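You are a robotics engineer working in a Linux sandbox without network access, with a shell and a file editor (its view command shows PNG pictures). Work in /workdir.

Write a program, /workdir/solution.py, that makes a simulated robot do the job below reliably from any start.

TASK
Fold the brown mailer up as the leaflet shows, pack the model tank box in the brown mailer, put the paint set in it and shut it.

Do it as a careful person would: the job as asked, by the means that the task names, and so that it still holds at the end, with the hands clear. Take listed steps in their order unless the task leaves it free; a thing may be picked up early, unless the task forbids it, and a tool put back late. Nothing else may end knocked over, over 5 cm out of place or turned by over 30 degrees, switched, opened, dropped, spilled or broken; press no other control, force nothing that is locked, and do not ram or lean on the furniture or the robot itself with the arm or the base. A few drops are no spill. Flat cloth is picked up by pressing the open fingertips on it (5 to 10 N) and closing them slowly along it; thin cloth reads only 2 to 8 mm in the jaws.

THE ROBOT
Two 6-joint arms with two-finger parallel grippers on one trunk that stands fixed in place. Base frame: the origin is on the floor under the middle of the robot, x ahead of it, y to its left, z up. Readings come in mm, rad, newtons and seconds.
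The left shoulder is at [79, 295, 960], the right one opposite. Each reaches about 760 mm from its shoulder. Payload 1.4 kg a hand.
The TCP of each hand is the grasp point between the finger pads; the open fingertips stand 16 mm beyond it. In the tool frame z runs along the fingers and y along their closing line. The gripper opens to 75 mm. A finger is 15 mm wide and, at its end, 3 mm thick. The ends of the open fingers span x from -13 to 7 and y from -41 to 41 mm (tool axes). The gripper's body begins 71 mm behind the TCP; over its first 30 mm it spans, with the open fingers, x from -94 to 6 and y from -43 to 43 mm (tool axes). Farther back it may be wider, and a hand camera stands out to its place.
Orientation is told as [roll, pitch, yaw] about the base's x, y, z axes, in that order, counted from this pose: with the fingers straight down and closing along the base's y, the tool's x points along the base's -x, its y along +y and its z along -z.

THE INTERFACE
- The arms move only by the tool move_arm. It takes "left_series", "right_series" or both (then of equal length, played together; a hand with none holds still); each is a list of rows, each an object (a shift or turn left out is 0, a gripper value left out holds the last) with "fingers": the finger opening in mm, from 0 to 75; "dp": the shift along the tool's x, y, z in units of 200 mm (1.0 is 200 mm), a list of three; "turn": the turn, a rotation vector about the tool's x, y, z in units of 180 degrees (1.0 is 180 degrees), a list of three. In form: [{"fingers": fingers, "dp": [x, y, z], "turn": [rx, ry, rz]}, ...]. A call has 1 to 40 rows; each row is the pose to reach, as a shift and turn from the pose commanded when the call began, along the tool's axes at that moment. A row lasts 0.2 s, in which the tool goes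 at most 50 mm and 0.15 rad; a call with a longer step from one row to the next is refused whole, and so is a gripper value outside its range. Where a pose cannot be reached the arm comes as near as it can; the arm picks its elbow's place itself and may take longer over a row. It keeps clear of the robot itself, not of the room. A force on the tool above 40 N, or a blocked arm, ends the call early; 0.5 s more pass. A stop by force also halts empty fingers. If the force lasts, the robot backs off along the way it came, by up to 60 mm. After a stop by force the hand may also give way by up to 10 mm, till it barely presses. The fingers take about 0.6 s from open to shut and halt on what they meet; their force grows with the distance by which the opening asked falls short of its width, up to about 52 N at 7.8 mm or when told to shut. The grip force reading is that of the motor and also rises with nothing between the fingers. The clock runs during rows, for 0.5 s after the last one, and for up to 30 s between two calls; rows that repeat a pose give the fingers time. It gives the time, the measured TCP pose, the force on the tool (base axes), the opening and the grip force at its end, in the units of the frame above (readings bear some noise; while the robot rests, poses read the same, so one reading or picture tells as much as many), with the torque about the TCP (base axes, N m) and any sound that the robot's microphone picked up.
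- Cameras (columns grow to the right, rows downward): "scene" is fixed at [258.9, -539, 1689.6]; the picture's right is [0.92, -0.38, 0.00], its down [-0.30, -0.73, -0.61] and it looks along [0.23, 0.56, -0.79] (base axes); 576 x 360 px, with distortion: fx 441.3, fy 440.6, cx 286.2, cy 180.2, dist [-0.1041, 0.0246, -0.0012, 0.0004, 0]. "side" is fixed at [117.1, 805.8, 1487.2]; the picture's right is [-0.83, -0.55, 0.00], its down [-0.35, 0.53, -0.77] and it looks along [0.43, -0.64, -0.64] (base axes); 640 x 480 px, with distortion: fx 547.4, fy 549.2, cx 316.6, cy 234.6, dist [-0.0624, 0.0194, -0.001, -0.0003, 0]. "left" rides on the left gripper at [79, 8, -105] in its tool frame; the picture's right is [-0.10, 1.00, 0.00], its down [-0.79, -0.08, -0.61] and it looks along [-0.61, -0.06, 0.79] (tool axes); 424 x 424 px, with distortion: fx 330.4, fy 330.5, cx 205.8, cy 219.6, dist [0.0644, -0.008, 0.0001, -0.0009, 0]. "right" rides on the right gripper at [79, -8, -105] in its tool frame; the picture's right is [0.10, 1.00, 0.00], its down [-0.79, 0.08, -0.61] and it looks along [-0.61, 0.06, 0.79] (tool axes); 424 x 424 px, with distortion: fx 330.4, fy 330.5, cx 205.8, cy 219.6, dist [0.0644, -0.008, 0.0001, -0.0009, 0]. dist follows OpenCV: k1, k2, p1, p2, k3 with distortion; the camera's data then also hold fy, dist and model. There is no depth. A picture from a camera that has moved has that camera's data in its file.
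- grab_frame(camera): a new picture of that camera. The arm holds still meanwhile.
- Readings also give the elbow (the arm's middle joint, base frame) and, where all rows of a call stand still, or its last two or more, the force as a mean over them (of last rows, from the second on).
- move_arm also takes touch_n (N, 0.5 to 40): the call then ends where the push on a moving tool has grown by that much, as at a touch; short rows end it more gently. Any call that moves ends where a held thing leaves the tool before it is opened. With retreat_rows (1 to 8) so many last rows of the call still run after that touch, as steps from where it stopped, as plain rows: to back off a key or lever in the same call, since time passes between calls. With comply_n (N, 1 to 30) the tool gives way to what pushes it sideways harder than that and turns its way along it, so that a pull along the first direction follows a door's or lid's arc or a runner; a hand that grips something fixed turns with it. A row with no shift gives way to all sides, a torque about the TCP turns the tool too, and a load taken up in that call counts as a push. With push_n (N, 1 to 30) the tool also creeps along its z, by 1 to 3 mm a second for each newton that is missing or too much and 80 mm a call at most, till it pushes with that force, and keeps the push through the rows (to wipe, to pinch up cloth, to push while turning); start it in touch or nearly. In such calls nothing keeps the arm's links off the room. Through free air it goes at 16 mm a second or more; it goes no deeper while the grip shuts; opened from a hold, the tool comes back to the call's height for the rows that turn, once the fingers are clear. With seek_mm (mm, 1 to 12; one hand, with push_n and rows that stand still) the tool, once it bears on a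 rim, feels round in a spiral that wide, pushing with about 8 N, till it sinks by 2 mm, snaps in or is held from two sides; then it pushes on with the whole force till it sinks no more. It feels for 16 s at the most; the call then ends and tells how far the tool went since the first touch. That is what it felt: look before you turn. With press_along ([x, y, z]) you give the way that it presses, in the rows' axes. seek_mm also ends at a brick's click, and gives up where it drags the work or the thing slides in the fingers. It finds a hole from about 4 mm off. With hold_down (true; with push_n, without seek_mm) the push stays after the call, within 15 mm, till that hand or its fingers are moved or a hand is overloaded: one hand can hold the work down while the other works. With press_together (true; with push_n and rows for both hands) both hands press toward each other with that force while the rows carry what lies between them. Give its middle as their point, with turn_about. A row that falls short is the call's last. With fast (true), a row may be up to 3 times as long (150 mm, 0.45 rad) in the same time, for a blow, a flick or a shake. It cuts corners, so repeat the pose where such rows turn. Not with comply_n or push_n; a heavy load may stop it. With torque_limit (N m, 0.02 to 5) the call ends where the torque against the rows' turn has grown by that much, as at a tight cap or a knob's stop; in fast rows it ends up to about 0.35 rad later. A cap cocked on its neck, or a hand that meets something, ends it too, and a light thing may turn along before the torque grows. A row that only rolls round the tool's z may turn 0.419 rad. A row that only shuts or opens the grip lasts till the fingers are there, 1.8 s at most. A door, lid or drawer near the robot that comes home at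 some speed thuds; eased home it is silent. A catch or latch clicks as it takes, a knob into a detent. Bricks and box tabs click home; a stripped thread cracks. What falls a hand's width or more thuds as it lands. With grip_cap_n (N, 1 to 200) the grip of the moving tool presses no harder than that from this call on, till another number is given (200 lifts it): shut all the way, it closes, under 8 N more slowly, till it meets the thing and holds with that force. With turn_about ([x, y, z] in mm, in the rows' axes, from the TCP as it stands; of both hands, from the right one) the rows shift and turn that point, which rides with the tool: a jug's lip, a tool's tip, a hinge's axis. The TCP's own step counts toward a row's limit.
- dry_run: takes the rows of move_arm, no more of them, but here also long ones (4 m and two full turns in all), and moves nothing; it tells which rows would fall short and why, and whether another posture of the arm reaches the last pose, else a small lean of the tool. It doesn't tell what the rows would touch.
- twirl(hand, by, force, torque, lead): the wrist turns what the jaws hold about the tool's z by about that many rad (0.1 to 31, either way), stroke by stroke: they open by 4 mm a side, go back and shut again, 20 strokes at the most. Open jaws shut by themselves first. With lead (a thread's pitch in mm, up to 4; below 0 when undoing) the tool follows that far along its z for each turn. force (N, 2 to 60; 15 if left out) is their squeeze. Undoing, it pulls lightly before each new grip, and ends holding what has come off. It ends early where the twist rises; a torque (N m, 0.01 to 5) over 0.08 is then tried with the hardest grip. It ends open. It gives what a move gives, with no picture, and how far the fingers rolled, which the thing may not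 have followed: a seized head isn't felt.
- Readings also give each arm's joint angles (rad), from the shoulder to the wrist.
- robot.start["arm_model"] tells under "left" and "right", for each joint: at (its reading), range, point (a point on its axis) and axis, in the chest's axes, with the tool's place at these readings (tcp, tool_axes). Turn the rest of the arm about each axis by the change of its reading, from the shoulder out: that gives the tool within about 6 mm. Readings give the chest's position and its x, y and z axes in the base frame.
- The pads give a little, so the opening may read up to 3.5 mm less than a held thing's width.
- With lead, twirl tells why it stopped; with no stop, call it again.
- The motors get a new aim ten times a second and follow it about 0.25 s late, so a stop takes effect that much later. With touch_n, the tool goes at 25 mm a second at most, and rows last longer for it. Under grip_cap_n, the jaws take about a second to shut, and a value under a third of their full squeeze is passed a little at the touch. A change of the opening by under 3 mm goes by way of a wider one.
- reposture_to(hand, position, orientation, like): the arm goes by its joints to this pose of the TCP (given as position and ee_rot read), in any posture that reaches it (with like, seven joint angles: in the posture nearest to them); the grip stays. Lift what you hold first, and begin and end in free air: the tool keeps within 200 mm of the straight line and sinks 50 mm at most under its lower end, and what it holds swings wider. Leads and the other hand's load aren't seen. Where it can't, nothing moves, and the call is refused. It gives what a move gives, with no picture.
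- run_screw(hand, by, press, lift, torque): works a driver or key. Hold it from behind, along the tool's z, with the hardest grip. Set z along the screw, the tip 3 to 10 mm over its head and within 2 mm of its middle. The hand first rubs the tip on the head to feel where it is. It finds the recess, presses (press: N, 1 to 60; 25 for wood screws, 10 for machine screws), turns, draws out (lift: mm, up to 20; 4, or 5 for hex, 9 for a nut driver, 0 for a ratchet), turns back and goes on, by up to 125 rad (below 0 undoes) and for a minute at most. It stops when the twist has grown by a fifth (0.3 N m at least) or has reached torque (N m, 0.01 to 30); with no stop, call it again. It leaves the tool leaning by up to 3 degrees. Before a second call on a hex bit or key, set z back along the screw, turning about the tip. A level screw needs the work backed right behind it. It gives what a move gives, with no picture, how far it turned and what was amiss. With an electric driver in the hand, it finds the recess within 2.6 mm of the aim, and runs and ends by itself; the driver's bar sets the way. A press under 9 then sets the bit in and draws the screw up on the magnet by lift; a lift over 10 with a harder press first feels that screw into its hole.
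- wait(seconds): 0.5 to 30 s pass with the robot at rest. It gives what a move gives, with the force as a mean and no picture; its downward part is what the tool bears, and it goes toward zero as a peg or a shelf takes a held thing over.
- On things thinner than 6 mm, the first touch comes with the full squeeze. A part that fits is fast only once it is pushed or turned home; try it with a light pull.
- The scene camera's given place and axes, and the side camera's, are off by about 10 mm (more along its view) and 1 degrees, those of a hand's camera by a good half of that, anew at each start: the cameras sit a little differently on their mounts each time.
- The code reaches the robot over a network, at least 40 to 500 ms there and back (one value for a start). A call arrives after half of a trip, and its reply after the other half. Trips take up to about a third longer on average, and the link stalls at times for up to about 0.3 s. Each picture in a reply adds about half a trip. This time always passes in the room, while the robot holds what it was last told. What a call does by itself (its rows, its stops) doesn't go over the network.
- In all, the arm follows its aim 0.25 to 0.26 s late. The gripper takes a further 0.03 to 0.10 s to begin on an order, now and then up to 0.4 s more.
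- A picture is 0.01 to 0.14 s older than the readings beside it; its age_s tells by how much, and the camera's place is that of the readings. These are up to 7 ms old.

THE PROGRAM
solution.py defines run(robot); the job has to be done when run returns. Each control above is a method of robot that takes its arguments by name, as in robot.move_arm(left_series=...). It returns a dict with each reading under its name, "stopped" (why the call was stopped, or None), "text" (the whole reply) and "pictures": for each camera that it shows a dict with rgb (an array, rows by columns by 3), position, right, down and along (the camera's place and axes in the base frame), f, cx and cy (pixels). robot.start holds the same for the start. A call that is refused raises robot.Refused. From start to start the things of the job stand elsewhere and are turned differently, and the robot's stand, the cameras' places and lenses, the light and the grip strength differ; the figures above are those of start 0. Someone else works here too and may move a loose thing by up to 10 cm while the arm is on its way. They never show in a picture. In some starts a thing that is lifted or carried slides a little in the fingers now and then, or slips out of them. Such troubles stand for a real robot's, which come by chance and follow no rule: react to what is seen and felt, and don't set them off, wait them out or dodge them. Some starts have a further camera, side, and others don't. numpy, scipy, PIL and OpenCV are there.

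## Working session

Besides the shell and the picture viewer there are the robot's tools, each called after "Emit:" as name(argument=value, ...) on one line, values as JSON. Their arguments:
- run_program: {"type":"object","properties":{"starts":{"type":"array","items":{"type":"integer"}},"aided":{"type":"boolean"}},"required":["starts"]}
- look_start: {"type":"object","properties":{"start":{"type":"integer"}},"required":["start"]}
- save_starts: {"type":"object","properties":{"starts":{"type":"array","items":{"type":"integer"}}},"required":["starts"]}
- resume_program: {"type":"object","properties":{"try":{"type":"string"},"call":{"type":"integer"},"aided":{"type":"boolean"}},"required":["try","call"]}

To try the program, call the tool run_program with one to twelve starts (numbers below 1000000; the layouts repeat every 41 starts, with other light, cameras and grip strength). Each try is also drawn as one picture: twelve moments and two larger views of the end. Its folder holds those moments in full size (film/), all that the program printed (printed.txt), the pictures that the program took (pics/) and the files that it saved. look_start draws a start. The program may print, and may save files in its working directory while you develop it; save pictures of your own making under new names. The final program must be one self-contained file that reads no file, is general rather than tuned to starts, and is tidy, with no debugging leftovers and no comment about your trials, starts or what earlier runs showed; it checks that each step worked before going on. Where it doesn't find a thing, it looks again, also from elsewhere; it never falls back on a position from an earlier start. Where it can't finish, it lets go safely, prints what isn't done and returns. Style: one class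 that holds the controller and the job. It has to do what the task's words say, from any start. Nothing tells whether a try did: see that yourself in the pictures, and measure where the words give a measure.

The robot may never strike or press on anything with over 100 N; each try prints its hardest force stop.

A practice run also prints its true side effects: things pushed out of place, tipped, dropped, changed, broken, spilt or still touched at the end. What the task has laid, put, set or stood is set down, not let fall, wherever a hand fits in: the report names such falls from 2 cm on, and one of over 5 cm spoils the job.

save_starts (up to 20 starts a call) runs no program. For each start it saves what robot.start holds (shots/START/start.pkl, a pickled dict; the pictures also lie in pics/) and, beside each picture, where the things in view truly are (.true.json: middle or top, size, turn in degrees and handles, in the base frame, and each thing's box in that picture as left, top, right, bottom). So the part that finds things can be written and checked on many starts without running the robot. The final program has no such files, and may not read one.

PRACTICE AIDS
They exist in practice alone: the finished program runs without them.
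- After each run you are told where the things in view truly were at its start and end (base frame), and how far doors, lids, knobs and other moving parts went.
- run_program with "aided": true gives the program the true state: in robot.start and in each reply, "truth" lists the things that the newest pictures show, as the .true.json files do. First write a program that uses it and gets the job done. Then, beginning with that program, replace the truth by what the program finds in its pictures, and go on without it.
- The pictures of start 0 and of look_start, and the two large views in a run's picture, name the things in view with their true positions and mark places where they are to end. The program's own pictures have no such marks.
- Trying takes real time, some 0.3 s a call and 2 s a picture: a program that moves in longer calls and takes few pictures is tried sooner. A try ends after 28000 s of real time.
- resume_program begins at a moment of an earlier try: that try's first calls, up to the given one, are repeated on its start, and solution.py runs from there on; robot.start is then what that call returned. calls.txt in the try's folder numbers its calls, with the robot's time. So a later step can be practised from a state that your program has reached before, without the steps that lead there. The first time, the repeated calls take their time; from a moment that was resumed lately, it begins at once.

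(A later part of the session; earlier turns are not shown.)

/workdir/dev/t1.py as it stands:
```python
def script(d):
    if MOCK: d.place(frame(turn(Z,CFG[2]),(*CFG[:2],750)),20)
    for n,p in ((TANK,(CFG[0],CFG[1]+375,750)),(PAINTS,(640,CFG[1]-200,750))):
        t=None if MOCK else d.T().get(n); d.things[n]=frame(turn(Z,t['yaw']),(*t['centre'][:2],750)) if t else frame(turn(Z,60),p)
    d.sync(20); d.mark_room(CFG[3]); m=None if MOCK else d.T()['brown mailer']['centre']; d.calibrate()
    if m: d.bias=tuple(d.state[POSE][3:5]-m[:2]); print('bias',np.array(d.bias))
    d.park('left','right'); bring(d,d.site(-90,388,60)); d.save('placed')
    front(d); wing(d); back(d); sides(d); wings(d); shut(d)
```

View /tmp/m.png

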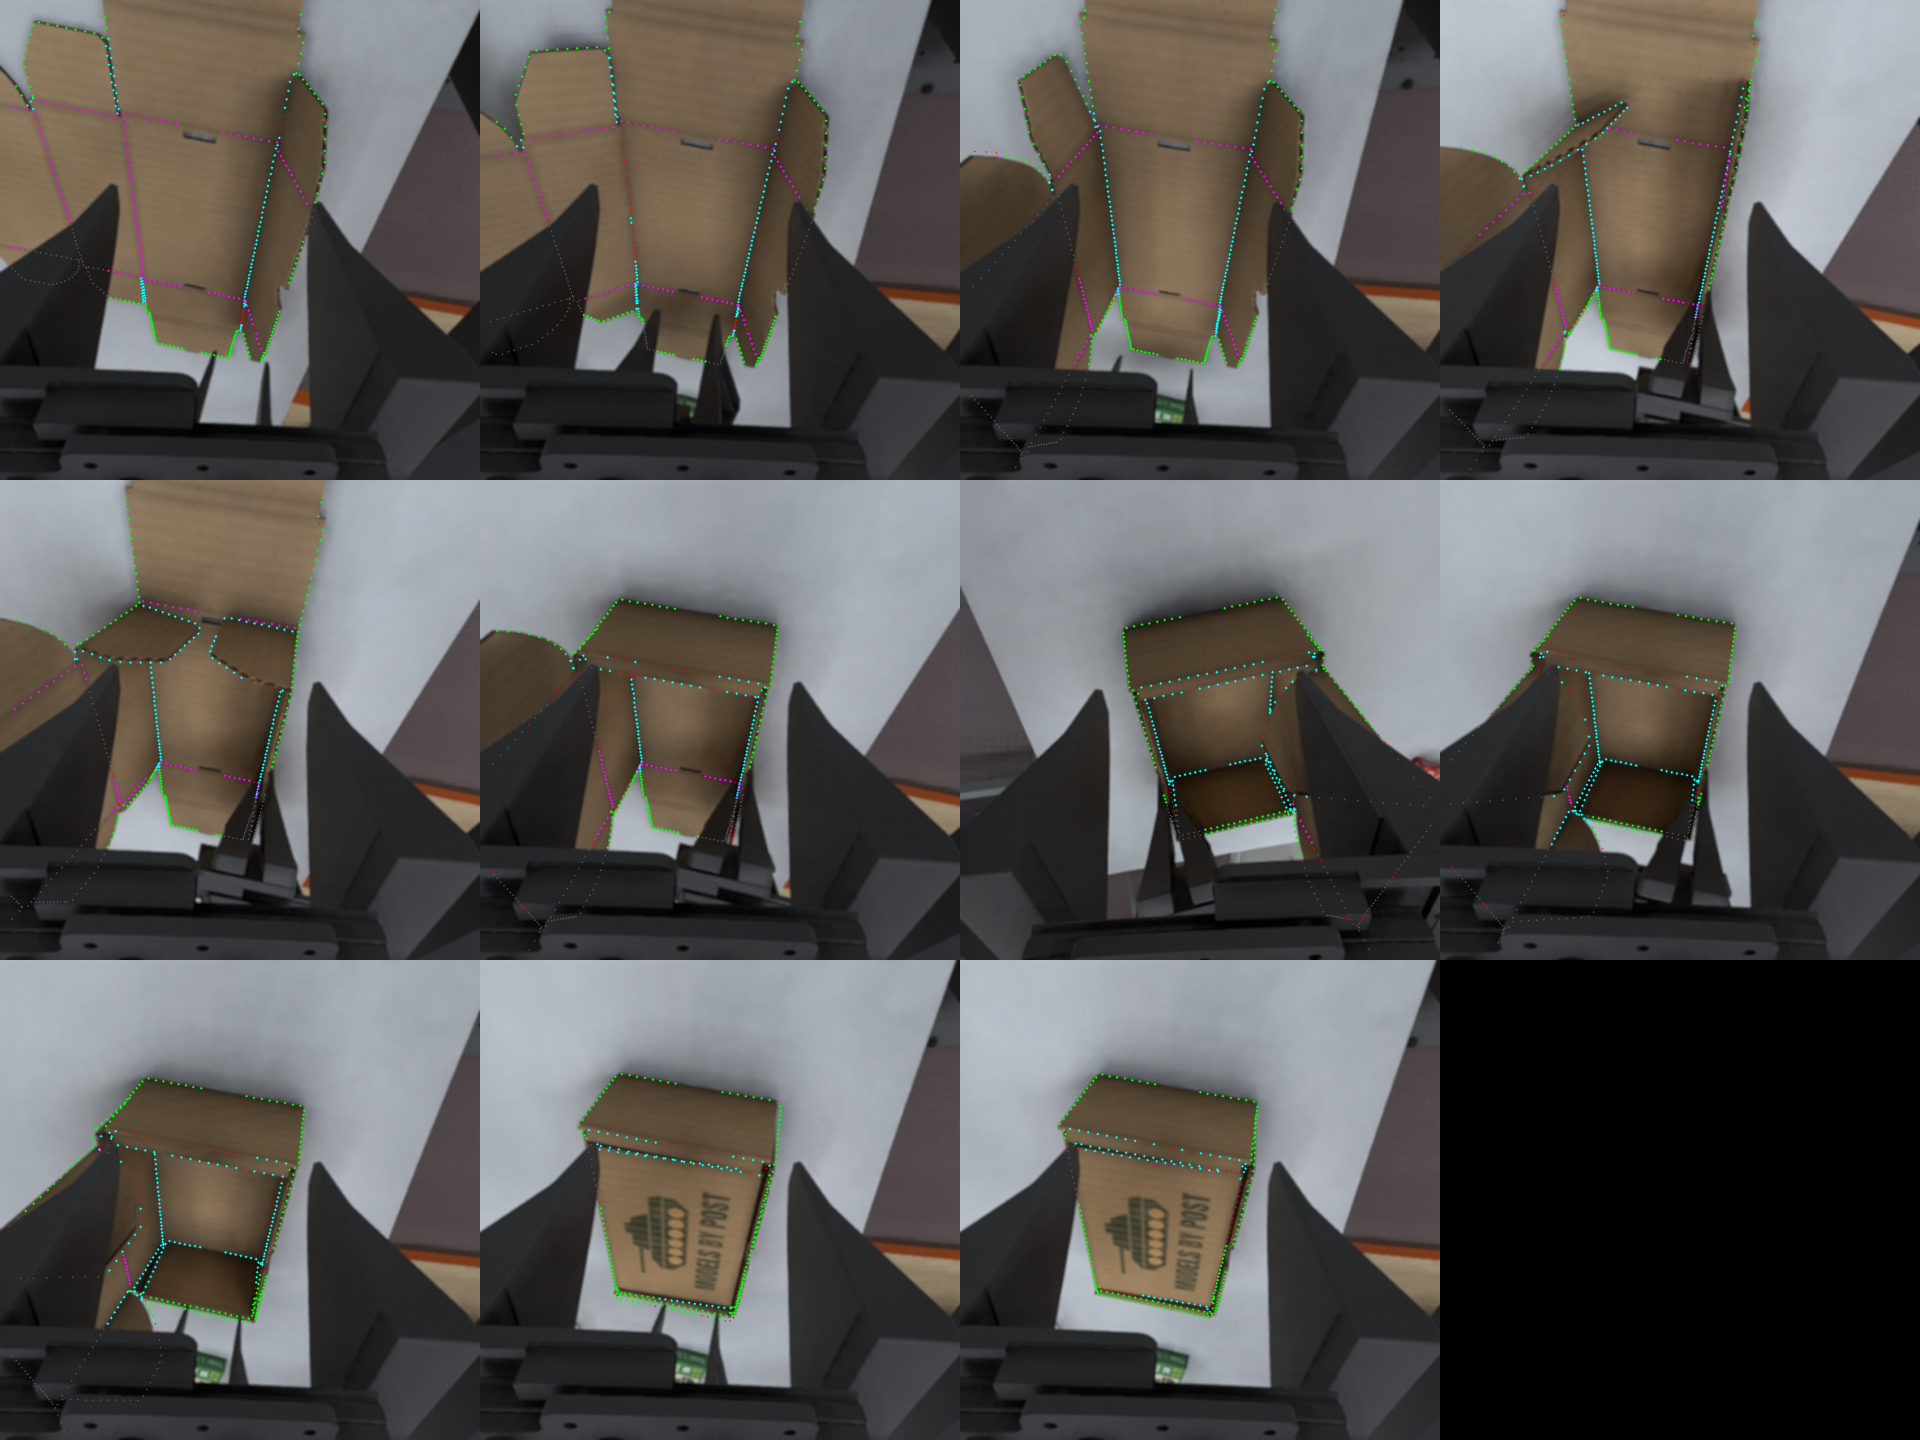

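```bash
cd /workdir; wc -l src/* dev/harness.py dev/common.py dev/t1.py; cat src/a_head.py
```

```text
  134 src/a_head.py
  290 src/b_arm.py
   83 src/c_model.py
  204 src/d_see.py
  352 src/e_job.py
   77 src/f_pack.py
  107 src/f_shut.py
    4 src/z_tail.py
   86 dev/harness.py
   61 dev/common.py
    8 dev/t1.py
 1406 total
"""Folds the mailer blank, packs the tank box and the paint set in it and shuts it.

Mailer frame: u to the right, v towards the lid, z up from the underside of the base (mm).
Hand poses are written for the right hand in that frame and mirrored for the left one.
"""
import re
from collections import namedtuple

import cv2
import numpy as np
from scipy.ndimage import gaussian_filter, gaussian_filter1d, map_coordinates
from scipy.spatial.transform import Rotation

HANDS = ("left", "right")
SIDE = {"left": -1, "right": 1}
OTHER = {"left": "right", "right": "left"}
U, V, Z = np.eye(3)
TABLE = 750.0
CARD = 3.0
DOWN = np.diag([-1.0, 1.0, -1.0])               # the tool's axes at zero roll, pitch and yaw
JOINTS = [0, 1, 3, 4, 5, 6]
STIFFNESS = np.array([72.0, 68.0, 67.0, 11.5, 12.0, 10.0])      # N m / rad
SLACK = np.radians([0.18, 0.68, 0.40, 0.27, 0.34, 0.30])        # by which a joint trails its aim
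FLEX = np.radians([0.0, 0.08, 0.15, 0.45, 0.0, 0.0])            # per N m, unseen by the readings
TIP = np.array([0.0, 0.0, 15.5])
POINT = np.array([5.0, 0.0, 15.3])              # the fingertips' leading corner
WALL = 60.3
WING = 29.0                                     # the most that the wing is bent while it serves as a handle

# Right half of the blank: name, parent, point on the crease, direction across it, outline.
# The outline runs anticlockwise from one end of the crease to the other.
PANELS = [
    ("front", "base", (0, -51.5), (0, -1), [(-86.5, -51.5), (-86.5, -111.8), (86.5, -111.8), (86.5, -51.5)]),
    ("back", "base", (0, 51.5), (0, 1), [(86.5, 51.5), (86.5, 112.4), (-86.5, 112.4), (-86.5, 51.5)]),
    ("lid", "back", (0, 112.4), (0, 1), [(77.2, 112.4), (77.2, 212.1), (-77.2, 212.1), (-77.2, 112.4)]),
    ("tuck", "lid", (0, 212.1), (0, 1), [(73, 212.1), (73, 250), (70.5, 259), (64, 265.4), (55, 268), (-55, 268),
                                         (-64, 265.4), (-70.5, 259), (-73, 250), (-73, 212.1)]),
    ("front ear", "front", (85, -80), (1, 0), [(85, -110), (109, -108.5), (133, -94), (133, -58), (130, -55), (85, -54.5)]),
    ("back ear", "back", (85, 80), (1, 0), [(85, 54.5), (130, 55), (133, 58), (133, 94), (109, 108.5), (85, 110)]),
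    ("outer", "base", (88.3, 0), (1, 0), [(88.3, -53), (149.4, -53), (149.4, 53), (88.3, 53)]),
    ("top", "outer", (149.4, 0), (1, 0), [(149.4, -49.2), (156.1, -49.2), (156.1, 49.2), (149.4, 49.2)]),
    ("inner", "top", (156.1, 0), (1, 0), [(156.1, -49), (216, -46), (216, 46), (156.1, 49)]),
    ("wing", "lid", (77.2, 160), (1, 0), [(77.2, 115), (90, 117.8), (100, 122.7), (110.3, 130.6), (120.3, 141.7),
                                          (130.2, 157), (130, 187.5), (77.2, 206.5)]),
]
TANK, PAINTS = "model tank box", "paint set"
SIZE = {TANK: np.array([125.0, 54.0, 21.0]), PAINTS: np.array([100.0, 44.0, 17.0])}
BASE = [(-88.3, -51.5), (88.3, -51.5), (88.3, 51.5), (-88.3, 51.5)]

# Layout of the estimated state: joint zeros, camera mounts, the mailer's pose, its folds, one picture's own error.
ZERO = {"left": slice(0, 6), "right": slice(6, 12)}
MOUNT = {"left": slice(12, 18), "right": slice(18, 24), "scene": slice(24, 30), "side": slice(30, 36)}
POSE, FOLDS, WOBBLE = slice(36, 42), slice(42, 58), slice(58, 64)

OUTLINE, STEP, GROOVE = range(3)                # card before something else, card before card, a flat crease

Edges = namedtuple("Edges", "numbers kinds points pixels normals")
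Spot = namedtuple("Spot", "pose opening wrench")
Panel = namedtuple("Panel", "name parent pivot axis outline normals limits")


class Trouble(Exception):
    """A step did not go as planned."""


def turn(axis, degrees):
    return cv2.Rodrigues(np.radians(degrees) * np.asarray(axis, float))[0]


def frame(rotation=np.eye(3), position=(0, 0, 0)):
    pose = np.eye(4)
    pose[:3, :3], pose[:3, 3] = rotation, position
    return pose


def screw(x):
    return frame(cv2.Rodrigues(np.array(x[:3], float))[0], x[3:6])


def rotvec(rotation):
    return Rotation.from_matrix(rotation).as_rotvec()


def carry(pose, points):
    return np.asarray(points, float) @ pose[:3, :3].T + pose[:3, 3]


def inverse(pose):
    return frame(pose[:3, :3].T, -pose[:3, :3].T @ pose[:3, 3])


def unit(vectors):
    vectors = np.asarray(vectors, float)
    return vectors / (np.linalg.norm(vectors, axis=-1, keepdims=True) + 1e-12)


def dot(first, second):
    return (first * second).sum(-1)


def polar(degrees):
    return np.cos(np.radians(degrees)), np.sin(np.radians(degrees))


def near_pad(gap):
    """The tip of the pad on the -v side of a hand whose camera is towards +u."""
    return POINT + (0, gap / 2, 0)


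def far_pad(gap):
    return POINT - (0, gap / 2, 0)


class MailerJob:
    def __init__(self, robot):
        self.robot = robot
        self.reading = robot.start
        self.arms = {hand: self.arm_model(hand) for hand in HANDS}
        self.aim = {hand: self.read_pose(hand) for hand in HANDS}
        self.joints = {hand: self.read_joints(hand) for hand in HANDS}
        self.drift = {hand: np.zeros(6) for hand in HANDS}
        self.wrench = {hand: np.zeros(6) for hand in HANDS}
        self.opening = {hand: 75.0 for hand in HANDS}
        self.panels = self.cut_panels()
        self.index = {panel.name: k for k, panel in enumerate(self.panels)}
        self.marks = self.edge_marks()
        self.state = np.zeros(64)
        self.spread = np.diag(np.r_[[0.04] * 12, ([0.012] * 3 + [5, 5, 8]) * 2, ([0.02] * 3 + [10, 10, 15]) * 2,
                                    [1e-4] * 28] ** 2)
        self.obstacles = []
        self.things = {}
        self.load = {hand: np.zeros((0, 4)) for hand in HANDS}
        self.clicks = 0
        self.unsure = set()
```

```bash
cd /workdir; cat src/b_arm.py
```

```text
    # ------------------------------------------------------------------ the arms

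    def arm_model(self, hand):
        model, start = self.robot.start["arm_model"][hand], self.robot.start
        chest = frame(np.array(start["chest axes"], float).T, start["chest position"])
        tool = frame(Rotation.from_matrix(np.array(model["tool_axes"]).T).as_matrix(), model["tcp"])
        return {"axes": unit(np.array(model["axis"])[JOINTS] @ chest[:3, :3].T),
                "points": carry(chest, np.array(model["point"])[JOINTS]), "tool": chest @ tool,
                "at": np.array(model["at"])[JOINTS], "range": np.array(model["range"])[JOINTS]}

    def read_pose(self, hand):
        rotation = Rotation.from_euler("xyz", self.reading[hand + "_ee_rot"]).as_matrix() @ DOWN
        return frame(rotation, self.reading[hand + "_position"])

    def read_joints(self, hand):
        return np.array(self.reading[hand + "_joint angles"], float)[JOINTS]

    def chain(self, hand, joints):
        """The tool's pose and each joint's axis and place, by the robot's own model."""
        arm, link, axes, points = self.arms[hand], np.eye(4), [], []
        for axis, point, angle in zip(arm["axes"], arm["points"], joints - arm["at"]):
            axes.append(link[:3, :3] @ axis)
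            points.append(carry(link, point))
            rotation = cv2.Rodrigues(axis * angle)[0]
            link = link @ frame(rotation, point - rotation @ point)
        return link @ arm["tool"], np.array(axes), np.array(points)

    def true_chain(self, hand, joints):
        """As chain, with the calibrated joint zeros and the sag under the arm's weight."""
        tool, axes, points = self.chain(hand, joints)
        weights = np.array([[1, 1, 0, 0, 0, 0], [1, 1, 1, 0, 0, 0], [1] * 6]) * np.array([[0.012], [0.008], [0.008]])
        levers = np.array([points[2], points[3], carry(tool, (-40, 0, -140))])[:, None] - points
        load = ((levers[..., 0] * axes[:, 1] - levers[..., 1] * axes[:, 0]) * weights).sum(0)
        return self.chain(hand, joints + self.state[ZERO[hand]] + FLEX * load)

    def tool(self, hand):
        return self.true_chain(hand, self.read_joints(hand))[0]

    def solve(self, hand, pose, joints=None):
        """Joint readings that truly bring the tool to the pose, and their least margin to a joint's end."""
        if joints is None:
            bearing = SIDE[hand] * np.arctan2(*(pose[:2, 3] - self.arms[hand]["points"][0, :2])[::-1])
            roll = SIDE[hand] * np.arctan2(pose[1, 0] + pose[0, 1], pose[1, 1] - pose[0, 0])
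            joints = np.array([bearing, 0.4, 1.6, 1.0, 1.57, (bearing + roll + np.pi) % (2 * np.pi) - np.pi])
        for _ in range(40):
            tool, axes, points = self.true_chain(hand, joints)
            error = np.r_[pose[:3, 3] - tool[:3, 3], 200 * rotvec(pose[:3, :3] @ tool[:3, :3].T)]
            if np.linalg.norm(error) < 0.05:
                ends = self.arms[hand]["range"]
                return joints, min((joints - ends[:, 0]).min(), (ends[:, 1] - joints).min())
            jacobian = np.vstack([np.cross(axes, tool[:3, 3] - points).T, 200 * axes.T])
            step = np.linalg.solve(jacobian.T @ jacobian + 10 * np.eye(6), jacobian.T @ error)
            joints = joints + step / max(1.0, np.abs(step).max() / 0.4)
        return joints, -1.0

    @staticmethod
    def spot(base, point, rotation, opening, at=TIP, push=(0, 0, 0)):
        """The hand with its point `at` on `point`, pushing there; given in the frame `base`, which may be a mirrored one."""
        axes, lever = base[:3, :3], rotation @ np.asarray(at, float)
        pose = frame(axes @ rotation @ np.diag([1.0, np.sign(np.linalg.det(axes)), 1.0]), carry(base, point - lever))
        force = axes @ np.asarray(push, float)
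        return Spot(pose, opening, np.r_[force, np.cross(axes @ lever, force) / 1000])

    def here(self, hand, shift=(0, 0, 0), opening=None):
        """Where the hand is meant to be now, shifted along the base's axes."""
        pose = frame(position=shift) @ self.true_chain(hand, self.joints[hand])[0]
        return Spot(pose, self.opening[hand] if opening is None else opening, np.zeros(6))

    def move(self, pace=30.0, rest=0, cap=None, **paths):
        """Takes the hands through their spots in straight lines, by up to `pace` mm a row."""
        paths = {hand: [path] if isinstance(path, Spot) else path for hand, path in paths.items()}
        last = {hand: self.here(hand)._replace(wrench=self.wrench[hand]) for hand in paths}
        joints = {hand: self.joints[hand] for hand in paths}
        tracks = {hand: [] for hand in paths}
        for k in range(max(map(len, paths.values()))):
            goal = {hand: path[min(k, len(path) - 1)] for hand, path in paths.items()}
            steps = {hand: inverse(last[hand].pose) @ goal[hand].pose for hand in paths}
            count = int(max(max(np.linalg.norm(step[:3, 3]) / pace, np.linalg.norm(rotvec(step[:3, :3])) / 0.12,
                                np.linalg.norm((goal[hand].wrench - last[hand].wrench)[:3]) / 8)
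                            for hand, step in steps.items())) + 1
            for hand, step in steps.items():
                for part in np.arange(1, count + 1) / count:
                    pose = last[hand].pose @ screw(part * np.r_[rotvec(step[:3, :3]), step[:3, 3]])
                    joints[hand], margin = self.solve(hand, pose, joints[hand])
                    if margin < 0.01:
                        raise Trouble(f"the {hand} hand cannot reach {np.round(pose[:3, 3])}")
                    wrench = (1 - part) * last[hand].wrench + part * goal[hand].wrench
                    tracks[hand].append((joints[hand], goal[hand].opening, wrench))
            last = goal
        self.play({hand: track + track[-1:] * rest for hand, track in tracks.items()}, cap)

    def land(self, hand, goal):
        """Sets the hand down on the spot first and only then loads it; gives by how much higher it came to rest."""
        self.move(pace=8, rest=1, **{hand: Spot(frame(position=-4 * Z) @ goal.pose, goal.opening, np.zeros(6))})
        rise = float(np.clip(self.tool(hand)[2, 3] - goal.pose[2, 3], -4, 4))
        self.move(rest=1, **{hand: goal._replace(pose=frame(position=rise * Z) @ goal.pose)})
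        return rise

    def leave(self, hand, *path, pace=15):
        """Unloads the hand where it is, and only then moves it away."""
        self.move(pace=pace, **{hand: [self.here(hand)] * 2 + list(path)})

    def play(self, tracks, cap=None):
        """Runs joint tracks, aiming beyond them by what the joints' friction and the wanted push take up."""
        aims = {}
        for hand, track in tracks.items():
            before, drift, aims[hand] = self.joints[hand], self.drift[hand], []
            for joints, opening, wrench in track:
                drift = np.clip(drift + 3 * (joints - before), -SLACK, SLACK)
                tool, axes, points = self.chain(hand, joints)
                torques = np.cross(axes, tool[:3, 3] - points) @ wrench[:3] / 1000 + axes @ wrench[3:]
                ends = self.arms[hand]["range"]
                aim = np.clip(joints + drift + torques / STIFFNESS, ends[:, 0] + 0.012, ends[:, 1] - 0.012)
                aims[hand].append(self.chain(hand, aim)[0])
                before = joints
            self.joints[hand], self.opening[hand], self.wrench[hand] = track[-1]
            self.drift[hand] = drift
        self.play_rows([{hand: (aims[hand][k], tracks[hand][k][1]) for hand in tracks} for k in range(len(track))], cap)

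    def play_rows(self, aims, cap, tries=4):
        """Cuts the way through the aims (pose and opening for each hand) into rows and calls of the allowed length."""
        rows, last = [], self.aim
        for aim in aims:
            steps = {hand: inverse(last[hand]) @ pose for hand, (pose, _) in aim.items()}
            steps = {hand: np.r_[rotvec(step[:3, :3]), step[:3, 3]] for hand, step in steps.items()}
            count = int(max(max(np.linalg.norm(s[:3]) / 0.148, np.linalg.norm(s[3:]) / 49.5) for s in steps.values())) + 1
            rows += [{hand: (last[hand] @ screw(steps[hand] * n / count), aim[hand][1]) for hand in aim}
                     for n in range(1, count + 1)]
            last = {hand: pose for hand, (pose, _) in aim.items()}
        for first in range(0, len(rows), 40):
            self.send(rows[first:first + 40], cap, tries)

    def send(self, rows, cap, tries=4):
        orders = {} if cap is None else {"grip_cap_n": cap}
        for hand in rows[0]:
            steps = [(inverse(self.aim[hand]) @ row[hand][0], row[hand][1]) for row in rows]
            orders[hand + "_series"] = [{"fingers": float(opening), "dp": (step[:3, 3] / 200).tolist(),
                                         "turn": (rotvec(step[:3, :3]) / np.pi).tolist()} for step, opening in steps]
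        self.reading = self.robot.move_arm(**orders)
        cause, text = self.reading["stopped"], self.reading["text"]
        self.clicks += "click" in (self.reading.get("heard") or "")
        done = int(re.search(r"row (\d+)", cause + " row 1")[1]) if cause else len(rows)
        self.aim.update({hand: pose for hand, (pose, _) in rows[done - 1].items()})
        self.unsure.update(hand for hand in rows[0] if cause or f"{hand} hand out of reach" in text)
        short = [float(mm) + 100 * float(rad) for mm, rad in re.findall(r"short by ([\d.]+) mm and ([\d.]+) rad", text)]
        if not cause and max(short, default=0) < 15:
            return
        for hand in [hand for hand in HANDS if f"{hand} hand" in (cause or "")] or rows[0]:
            self.aim[hand] = self.read_pose(hand)
        if cause and "left the tool" in cause and tries:
            return self.play_rows(rows[done - 1:], cap, tries - 1)
        for hand in rows[0]:
            self.joints[hand], self.drift[hand], self.wrench[hand] = self.read_joints(hand), np.zeros(6), np.zeros(6)
        raise Trouble(f"a move was cut short: {cause or 'a pose was out of reach'}")

    def anchor(self, hand):
        """After a stop the robot's aim is not known exactly; gives it anew, absolutely, once the hand is in free air."""
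        aim, off = self.aim[hand], self.chain(hand, self.joints[hand])[0][:3, 3] - self.read_pose(hand)[:3, 3]
        if hand in self.unsure or np.linalg.norm(off) > 7:
            angles = Rotation.from_matrix(aim[:3, :3] @ DOWN).as_euler("xyz")
            try:
                self.reading = self.robot.reposture_to(hand=hand, position=aim[:3, 3].tolist(), orientation=angles.tolist(),
                                                       like=self.reading[hand + "_joint angles"])
                self.unsure.discard(hand)
            except self.robot.Refused:
                pass

    def settle(self, *hands):
        """Nudges hands in free air until they are within a millimetre or so of where they are meant to be."""
        for _ in range(2):
            tracks = {}
            for hand in hands:
                wanted, joints = self.joints[hand], self.read_joints(hand)
                miss = self.chain(hand, wanted)[0][:3, 3] - self.chain(hand, joints)[0][:3, 3]
                if np.linalg.norm(miss) > 1.3:
                    error, lead = wanted - joints, self.drift[hand] + wanted - joints
                    lead = np.where(lead * error > 0, np.maximum(abs(lead), 0.7 * SLACK), SLACK) * np.sign(error)
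                    tracks[hand] = np.where(abs(error) > 0.001, lead, self.drift[hand])
            if not tracks:
                return
            self.drift.update(tracks)
            self.send([{hand: (self.chain(hand, self.joints[hand] + lead)[0], self.opening[hand])
                        for hand, lead in tracks.items()}], None)

    def grip(self, hand, opening, cap=None, rest=0):
        self.play({hand: [(self.joints[hand], opening, self.wrench[hand])] * (1 + rest)}, cap)
        return self.reading[hand + "_opening"]

    # ------------------------------------------------------------------ keeping clear

    @staticmethod
    def hull(hand, opening):
        """Balls (x, y, z, radius) in tool axes that make up the hand."""
        rows = [(14, -3, 1.5), (5, -11, 2.5), (-4, -18, 3), (-16, -25, 4), (-30, -33, 5.5), (-45, -45, 7.5), (-62, -70, 10)]
        balls = [(x, side * (opening / 2 + r), z, r) for z, far, r in rows for side in (-1, 1)
                 for x in np.linspace(far, 7 - r, 2 + int(-far / 12))]
        balls += [(x, y, -86, 15) for x in np.linspace(-79, -9, 5) for y in (-28, -9, 9, 28)]
        balls += [(-44, 0, z, 35) for z in (-130, -160, -190)]
        balls += [(x, -8 * SIDE[hand], -105, r) for x, r in ((15, 12), (35, 12), (55, 12), (82, 24))]
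        return np.array(balls, float)

    def balls(self, hand, joints, opening):
        """The hand, wrist and forearm as balls in the base frame."""
        tool, axes, points = self.true_chain(hand, joints)
        hull = np.vstack([self.load[hand], self.hull(hand, opening)])
        wrist = points[4] - axes[4] * ((points[4] - points[3]) @ axes[4])
        arm = [np.r_[wrist + axes[4] * d, 35] for d in (-67, -33, 0, 33, 67)] + [np.r_[points[3], 54]]
        arm += [np.r_[points[3] + (points[2] - points[3]) * part, 32] for part in np.linspace(0.2, 1, 6)]
        return np.vstack([np.c_[carry(tool, hull[:, :3]), hull[:, 3]], arm])

    def card_gaps(self, balls):
        """For each panel, how far the nearest ball is from it."""
        gaps = []
        for panel, pose in zip(self.panels, self.panel_poses()):
            local = carry(inverse(pose), balls[:, :3])
            beside = np.maximum((local[:, :2] @ panel.normals.T - panel.limits).max(1), 0)
            gaps.append((np.hypot(beside, local[:, 2] - CARD / 2) - balls[:, 3]).min() - CARD / 2)
        return np.array(gaps)

    def room_gap(self, balls):
        """How far the balls are from the robot's own platform and from the things that stand about."""
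        gaps = []
        things = [(pose @ frame(position=SIZE[name] * Z / 2), SIZE[name] / 2) for name, pose in self.things.items()]
        for pose, half in self.obstacles + things + [(frame(position=(0, 0, 840)), (172, 450, 25))]:
            beyond = np.maximum(np.abs(carry(inverse(pose), balls[:, :3])) - half, 0)
            gaps.append((np.linalg.norm(beyond, axis=1) - balls[:, 3]).min())
        return min(gaps)

    @staticmethod
    def arm_gap(one, two):
        return (np.linalg.norm(one[:, None, :3] - two[:, :3], axis=2) - one[:, 3:] - two[:, 3]).min()

    def gaps(self, hand, joints, opening):
        balls, other = self.balls(hand, joints, opening), OTHER[hand]
        return np.array([(balls[:, 2] - balls[:, 3]).min() - TABLE, self.card_gaps(balls).min(), self.room_gap(balls),
                         self.arm_gap(balls, self.balls(other, self.joints[other], self.opening[other]))])

    def route(self, hand, goal):
        """A joint track to the goal that keeps clear of everything: straight if it can be, else by way of higher poses."""
        start, (end, margin) = self.joints[hand], self.solve(hand, goal.pose)
        if margin < 0.01:
            raise Trouble(f"the {hand} hand cannot reach {np.round(goal.pose[:3, 3])}")
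        openings = (self.opening[hand], goal.opening)
        ends = [self.gaps(hand, joints, opening) for joints, opening in zip((start, end), openings)]

        def lifted(joints, rise, back):
            pose = self.true_chain(hand, joints)[0]
            inward = unit((self.arms[hand]["points"][0] - pose[:3, 3]) * (1, 1, 0))
            found, margin = self.solve(hand, frame(position=rise * Z + back * inward) @ pose, joints)
            return found if margin > 0.02 else None

        def leg(first, second):
            reach = np.linalg.norm(self.chain(hand, second)[0][:3, 3] - self.chain(hand, first)[0][:3, 3])
            return list(np.linspace(first, second, int(max(reach / 40, np.abs(second - first).max() / 0.12)) + 2)[1:])

        best = (-np.inf, None)
        for rise, back in ((0, 0), (40, 0), (80, 20), (60, 80), (130, 40), (110, 120), (200, 100), (180, 180)):
            vias = [lifted(joints, rise, back) for joints in (start, end)] if rise else []
            stops = [start] + [via for via in vias if via is not None] + [end]
            track = sum((leg(a, b) for a, b in zip(stops, stops[1:])), [])
            places = np.array([self.chain(hand, joints)[0][:3, 3] for joints in [start] + track])
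            slack = np.inf
            for joints, place in zip(track, places[1:]):
                away = np.linalg.norm(place - places[[0, -1]], axis=1)
                wanted = np.minimum(22, np.min([gap - 3 + 0.15 * d for gap, d in zip(ends, away)], axis=0))
                slack = min(slack, (self.gaps(hand, joints, goal.opening) - wanted).min())
                if slack < best[0]:
                    break
            if slack > best[0]:
                best = (slack, track)
            if slack >= 0:
                break
        if best[0] < -12:
            raise Trouble(f"the {hand} hand finds no clear way")
        return [(joints, goal.opening, np.zeros(6)) for joints in best[1]]

    def travel(self, **goals):
        """Takes the hands through free air to their goals, together where they stay apart."""
        tracks = {hand: self.route(hand, goal) for hand, goal in goals.items()}
        count = max(map(len, tracks.values()))
        tracks = {hand: track + track[-1:] * (count - len(track)) for hand, track in tracks.items()}
        if len(tracks) == 2 and min(self.arm_gap(self.balls("left", *a[:2]), self.balls("right", *b[:2]))
                                    for a, b in zip(tracks["left"], tracks["right"])) < 20:
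            for hand, goal in goals.items():
                self.travel(**{hand: goal})
        else:
            self.play({hand: track + track[-1:] for hand, track in tracks.items()})
            for hand in goals:
                self.anchor(hand)
```

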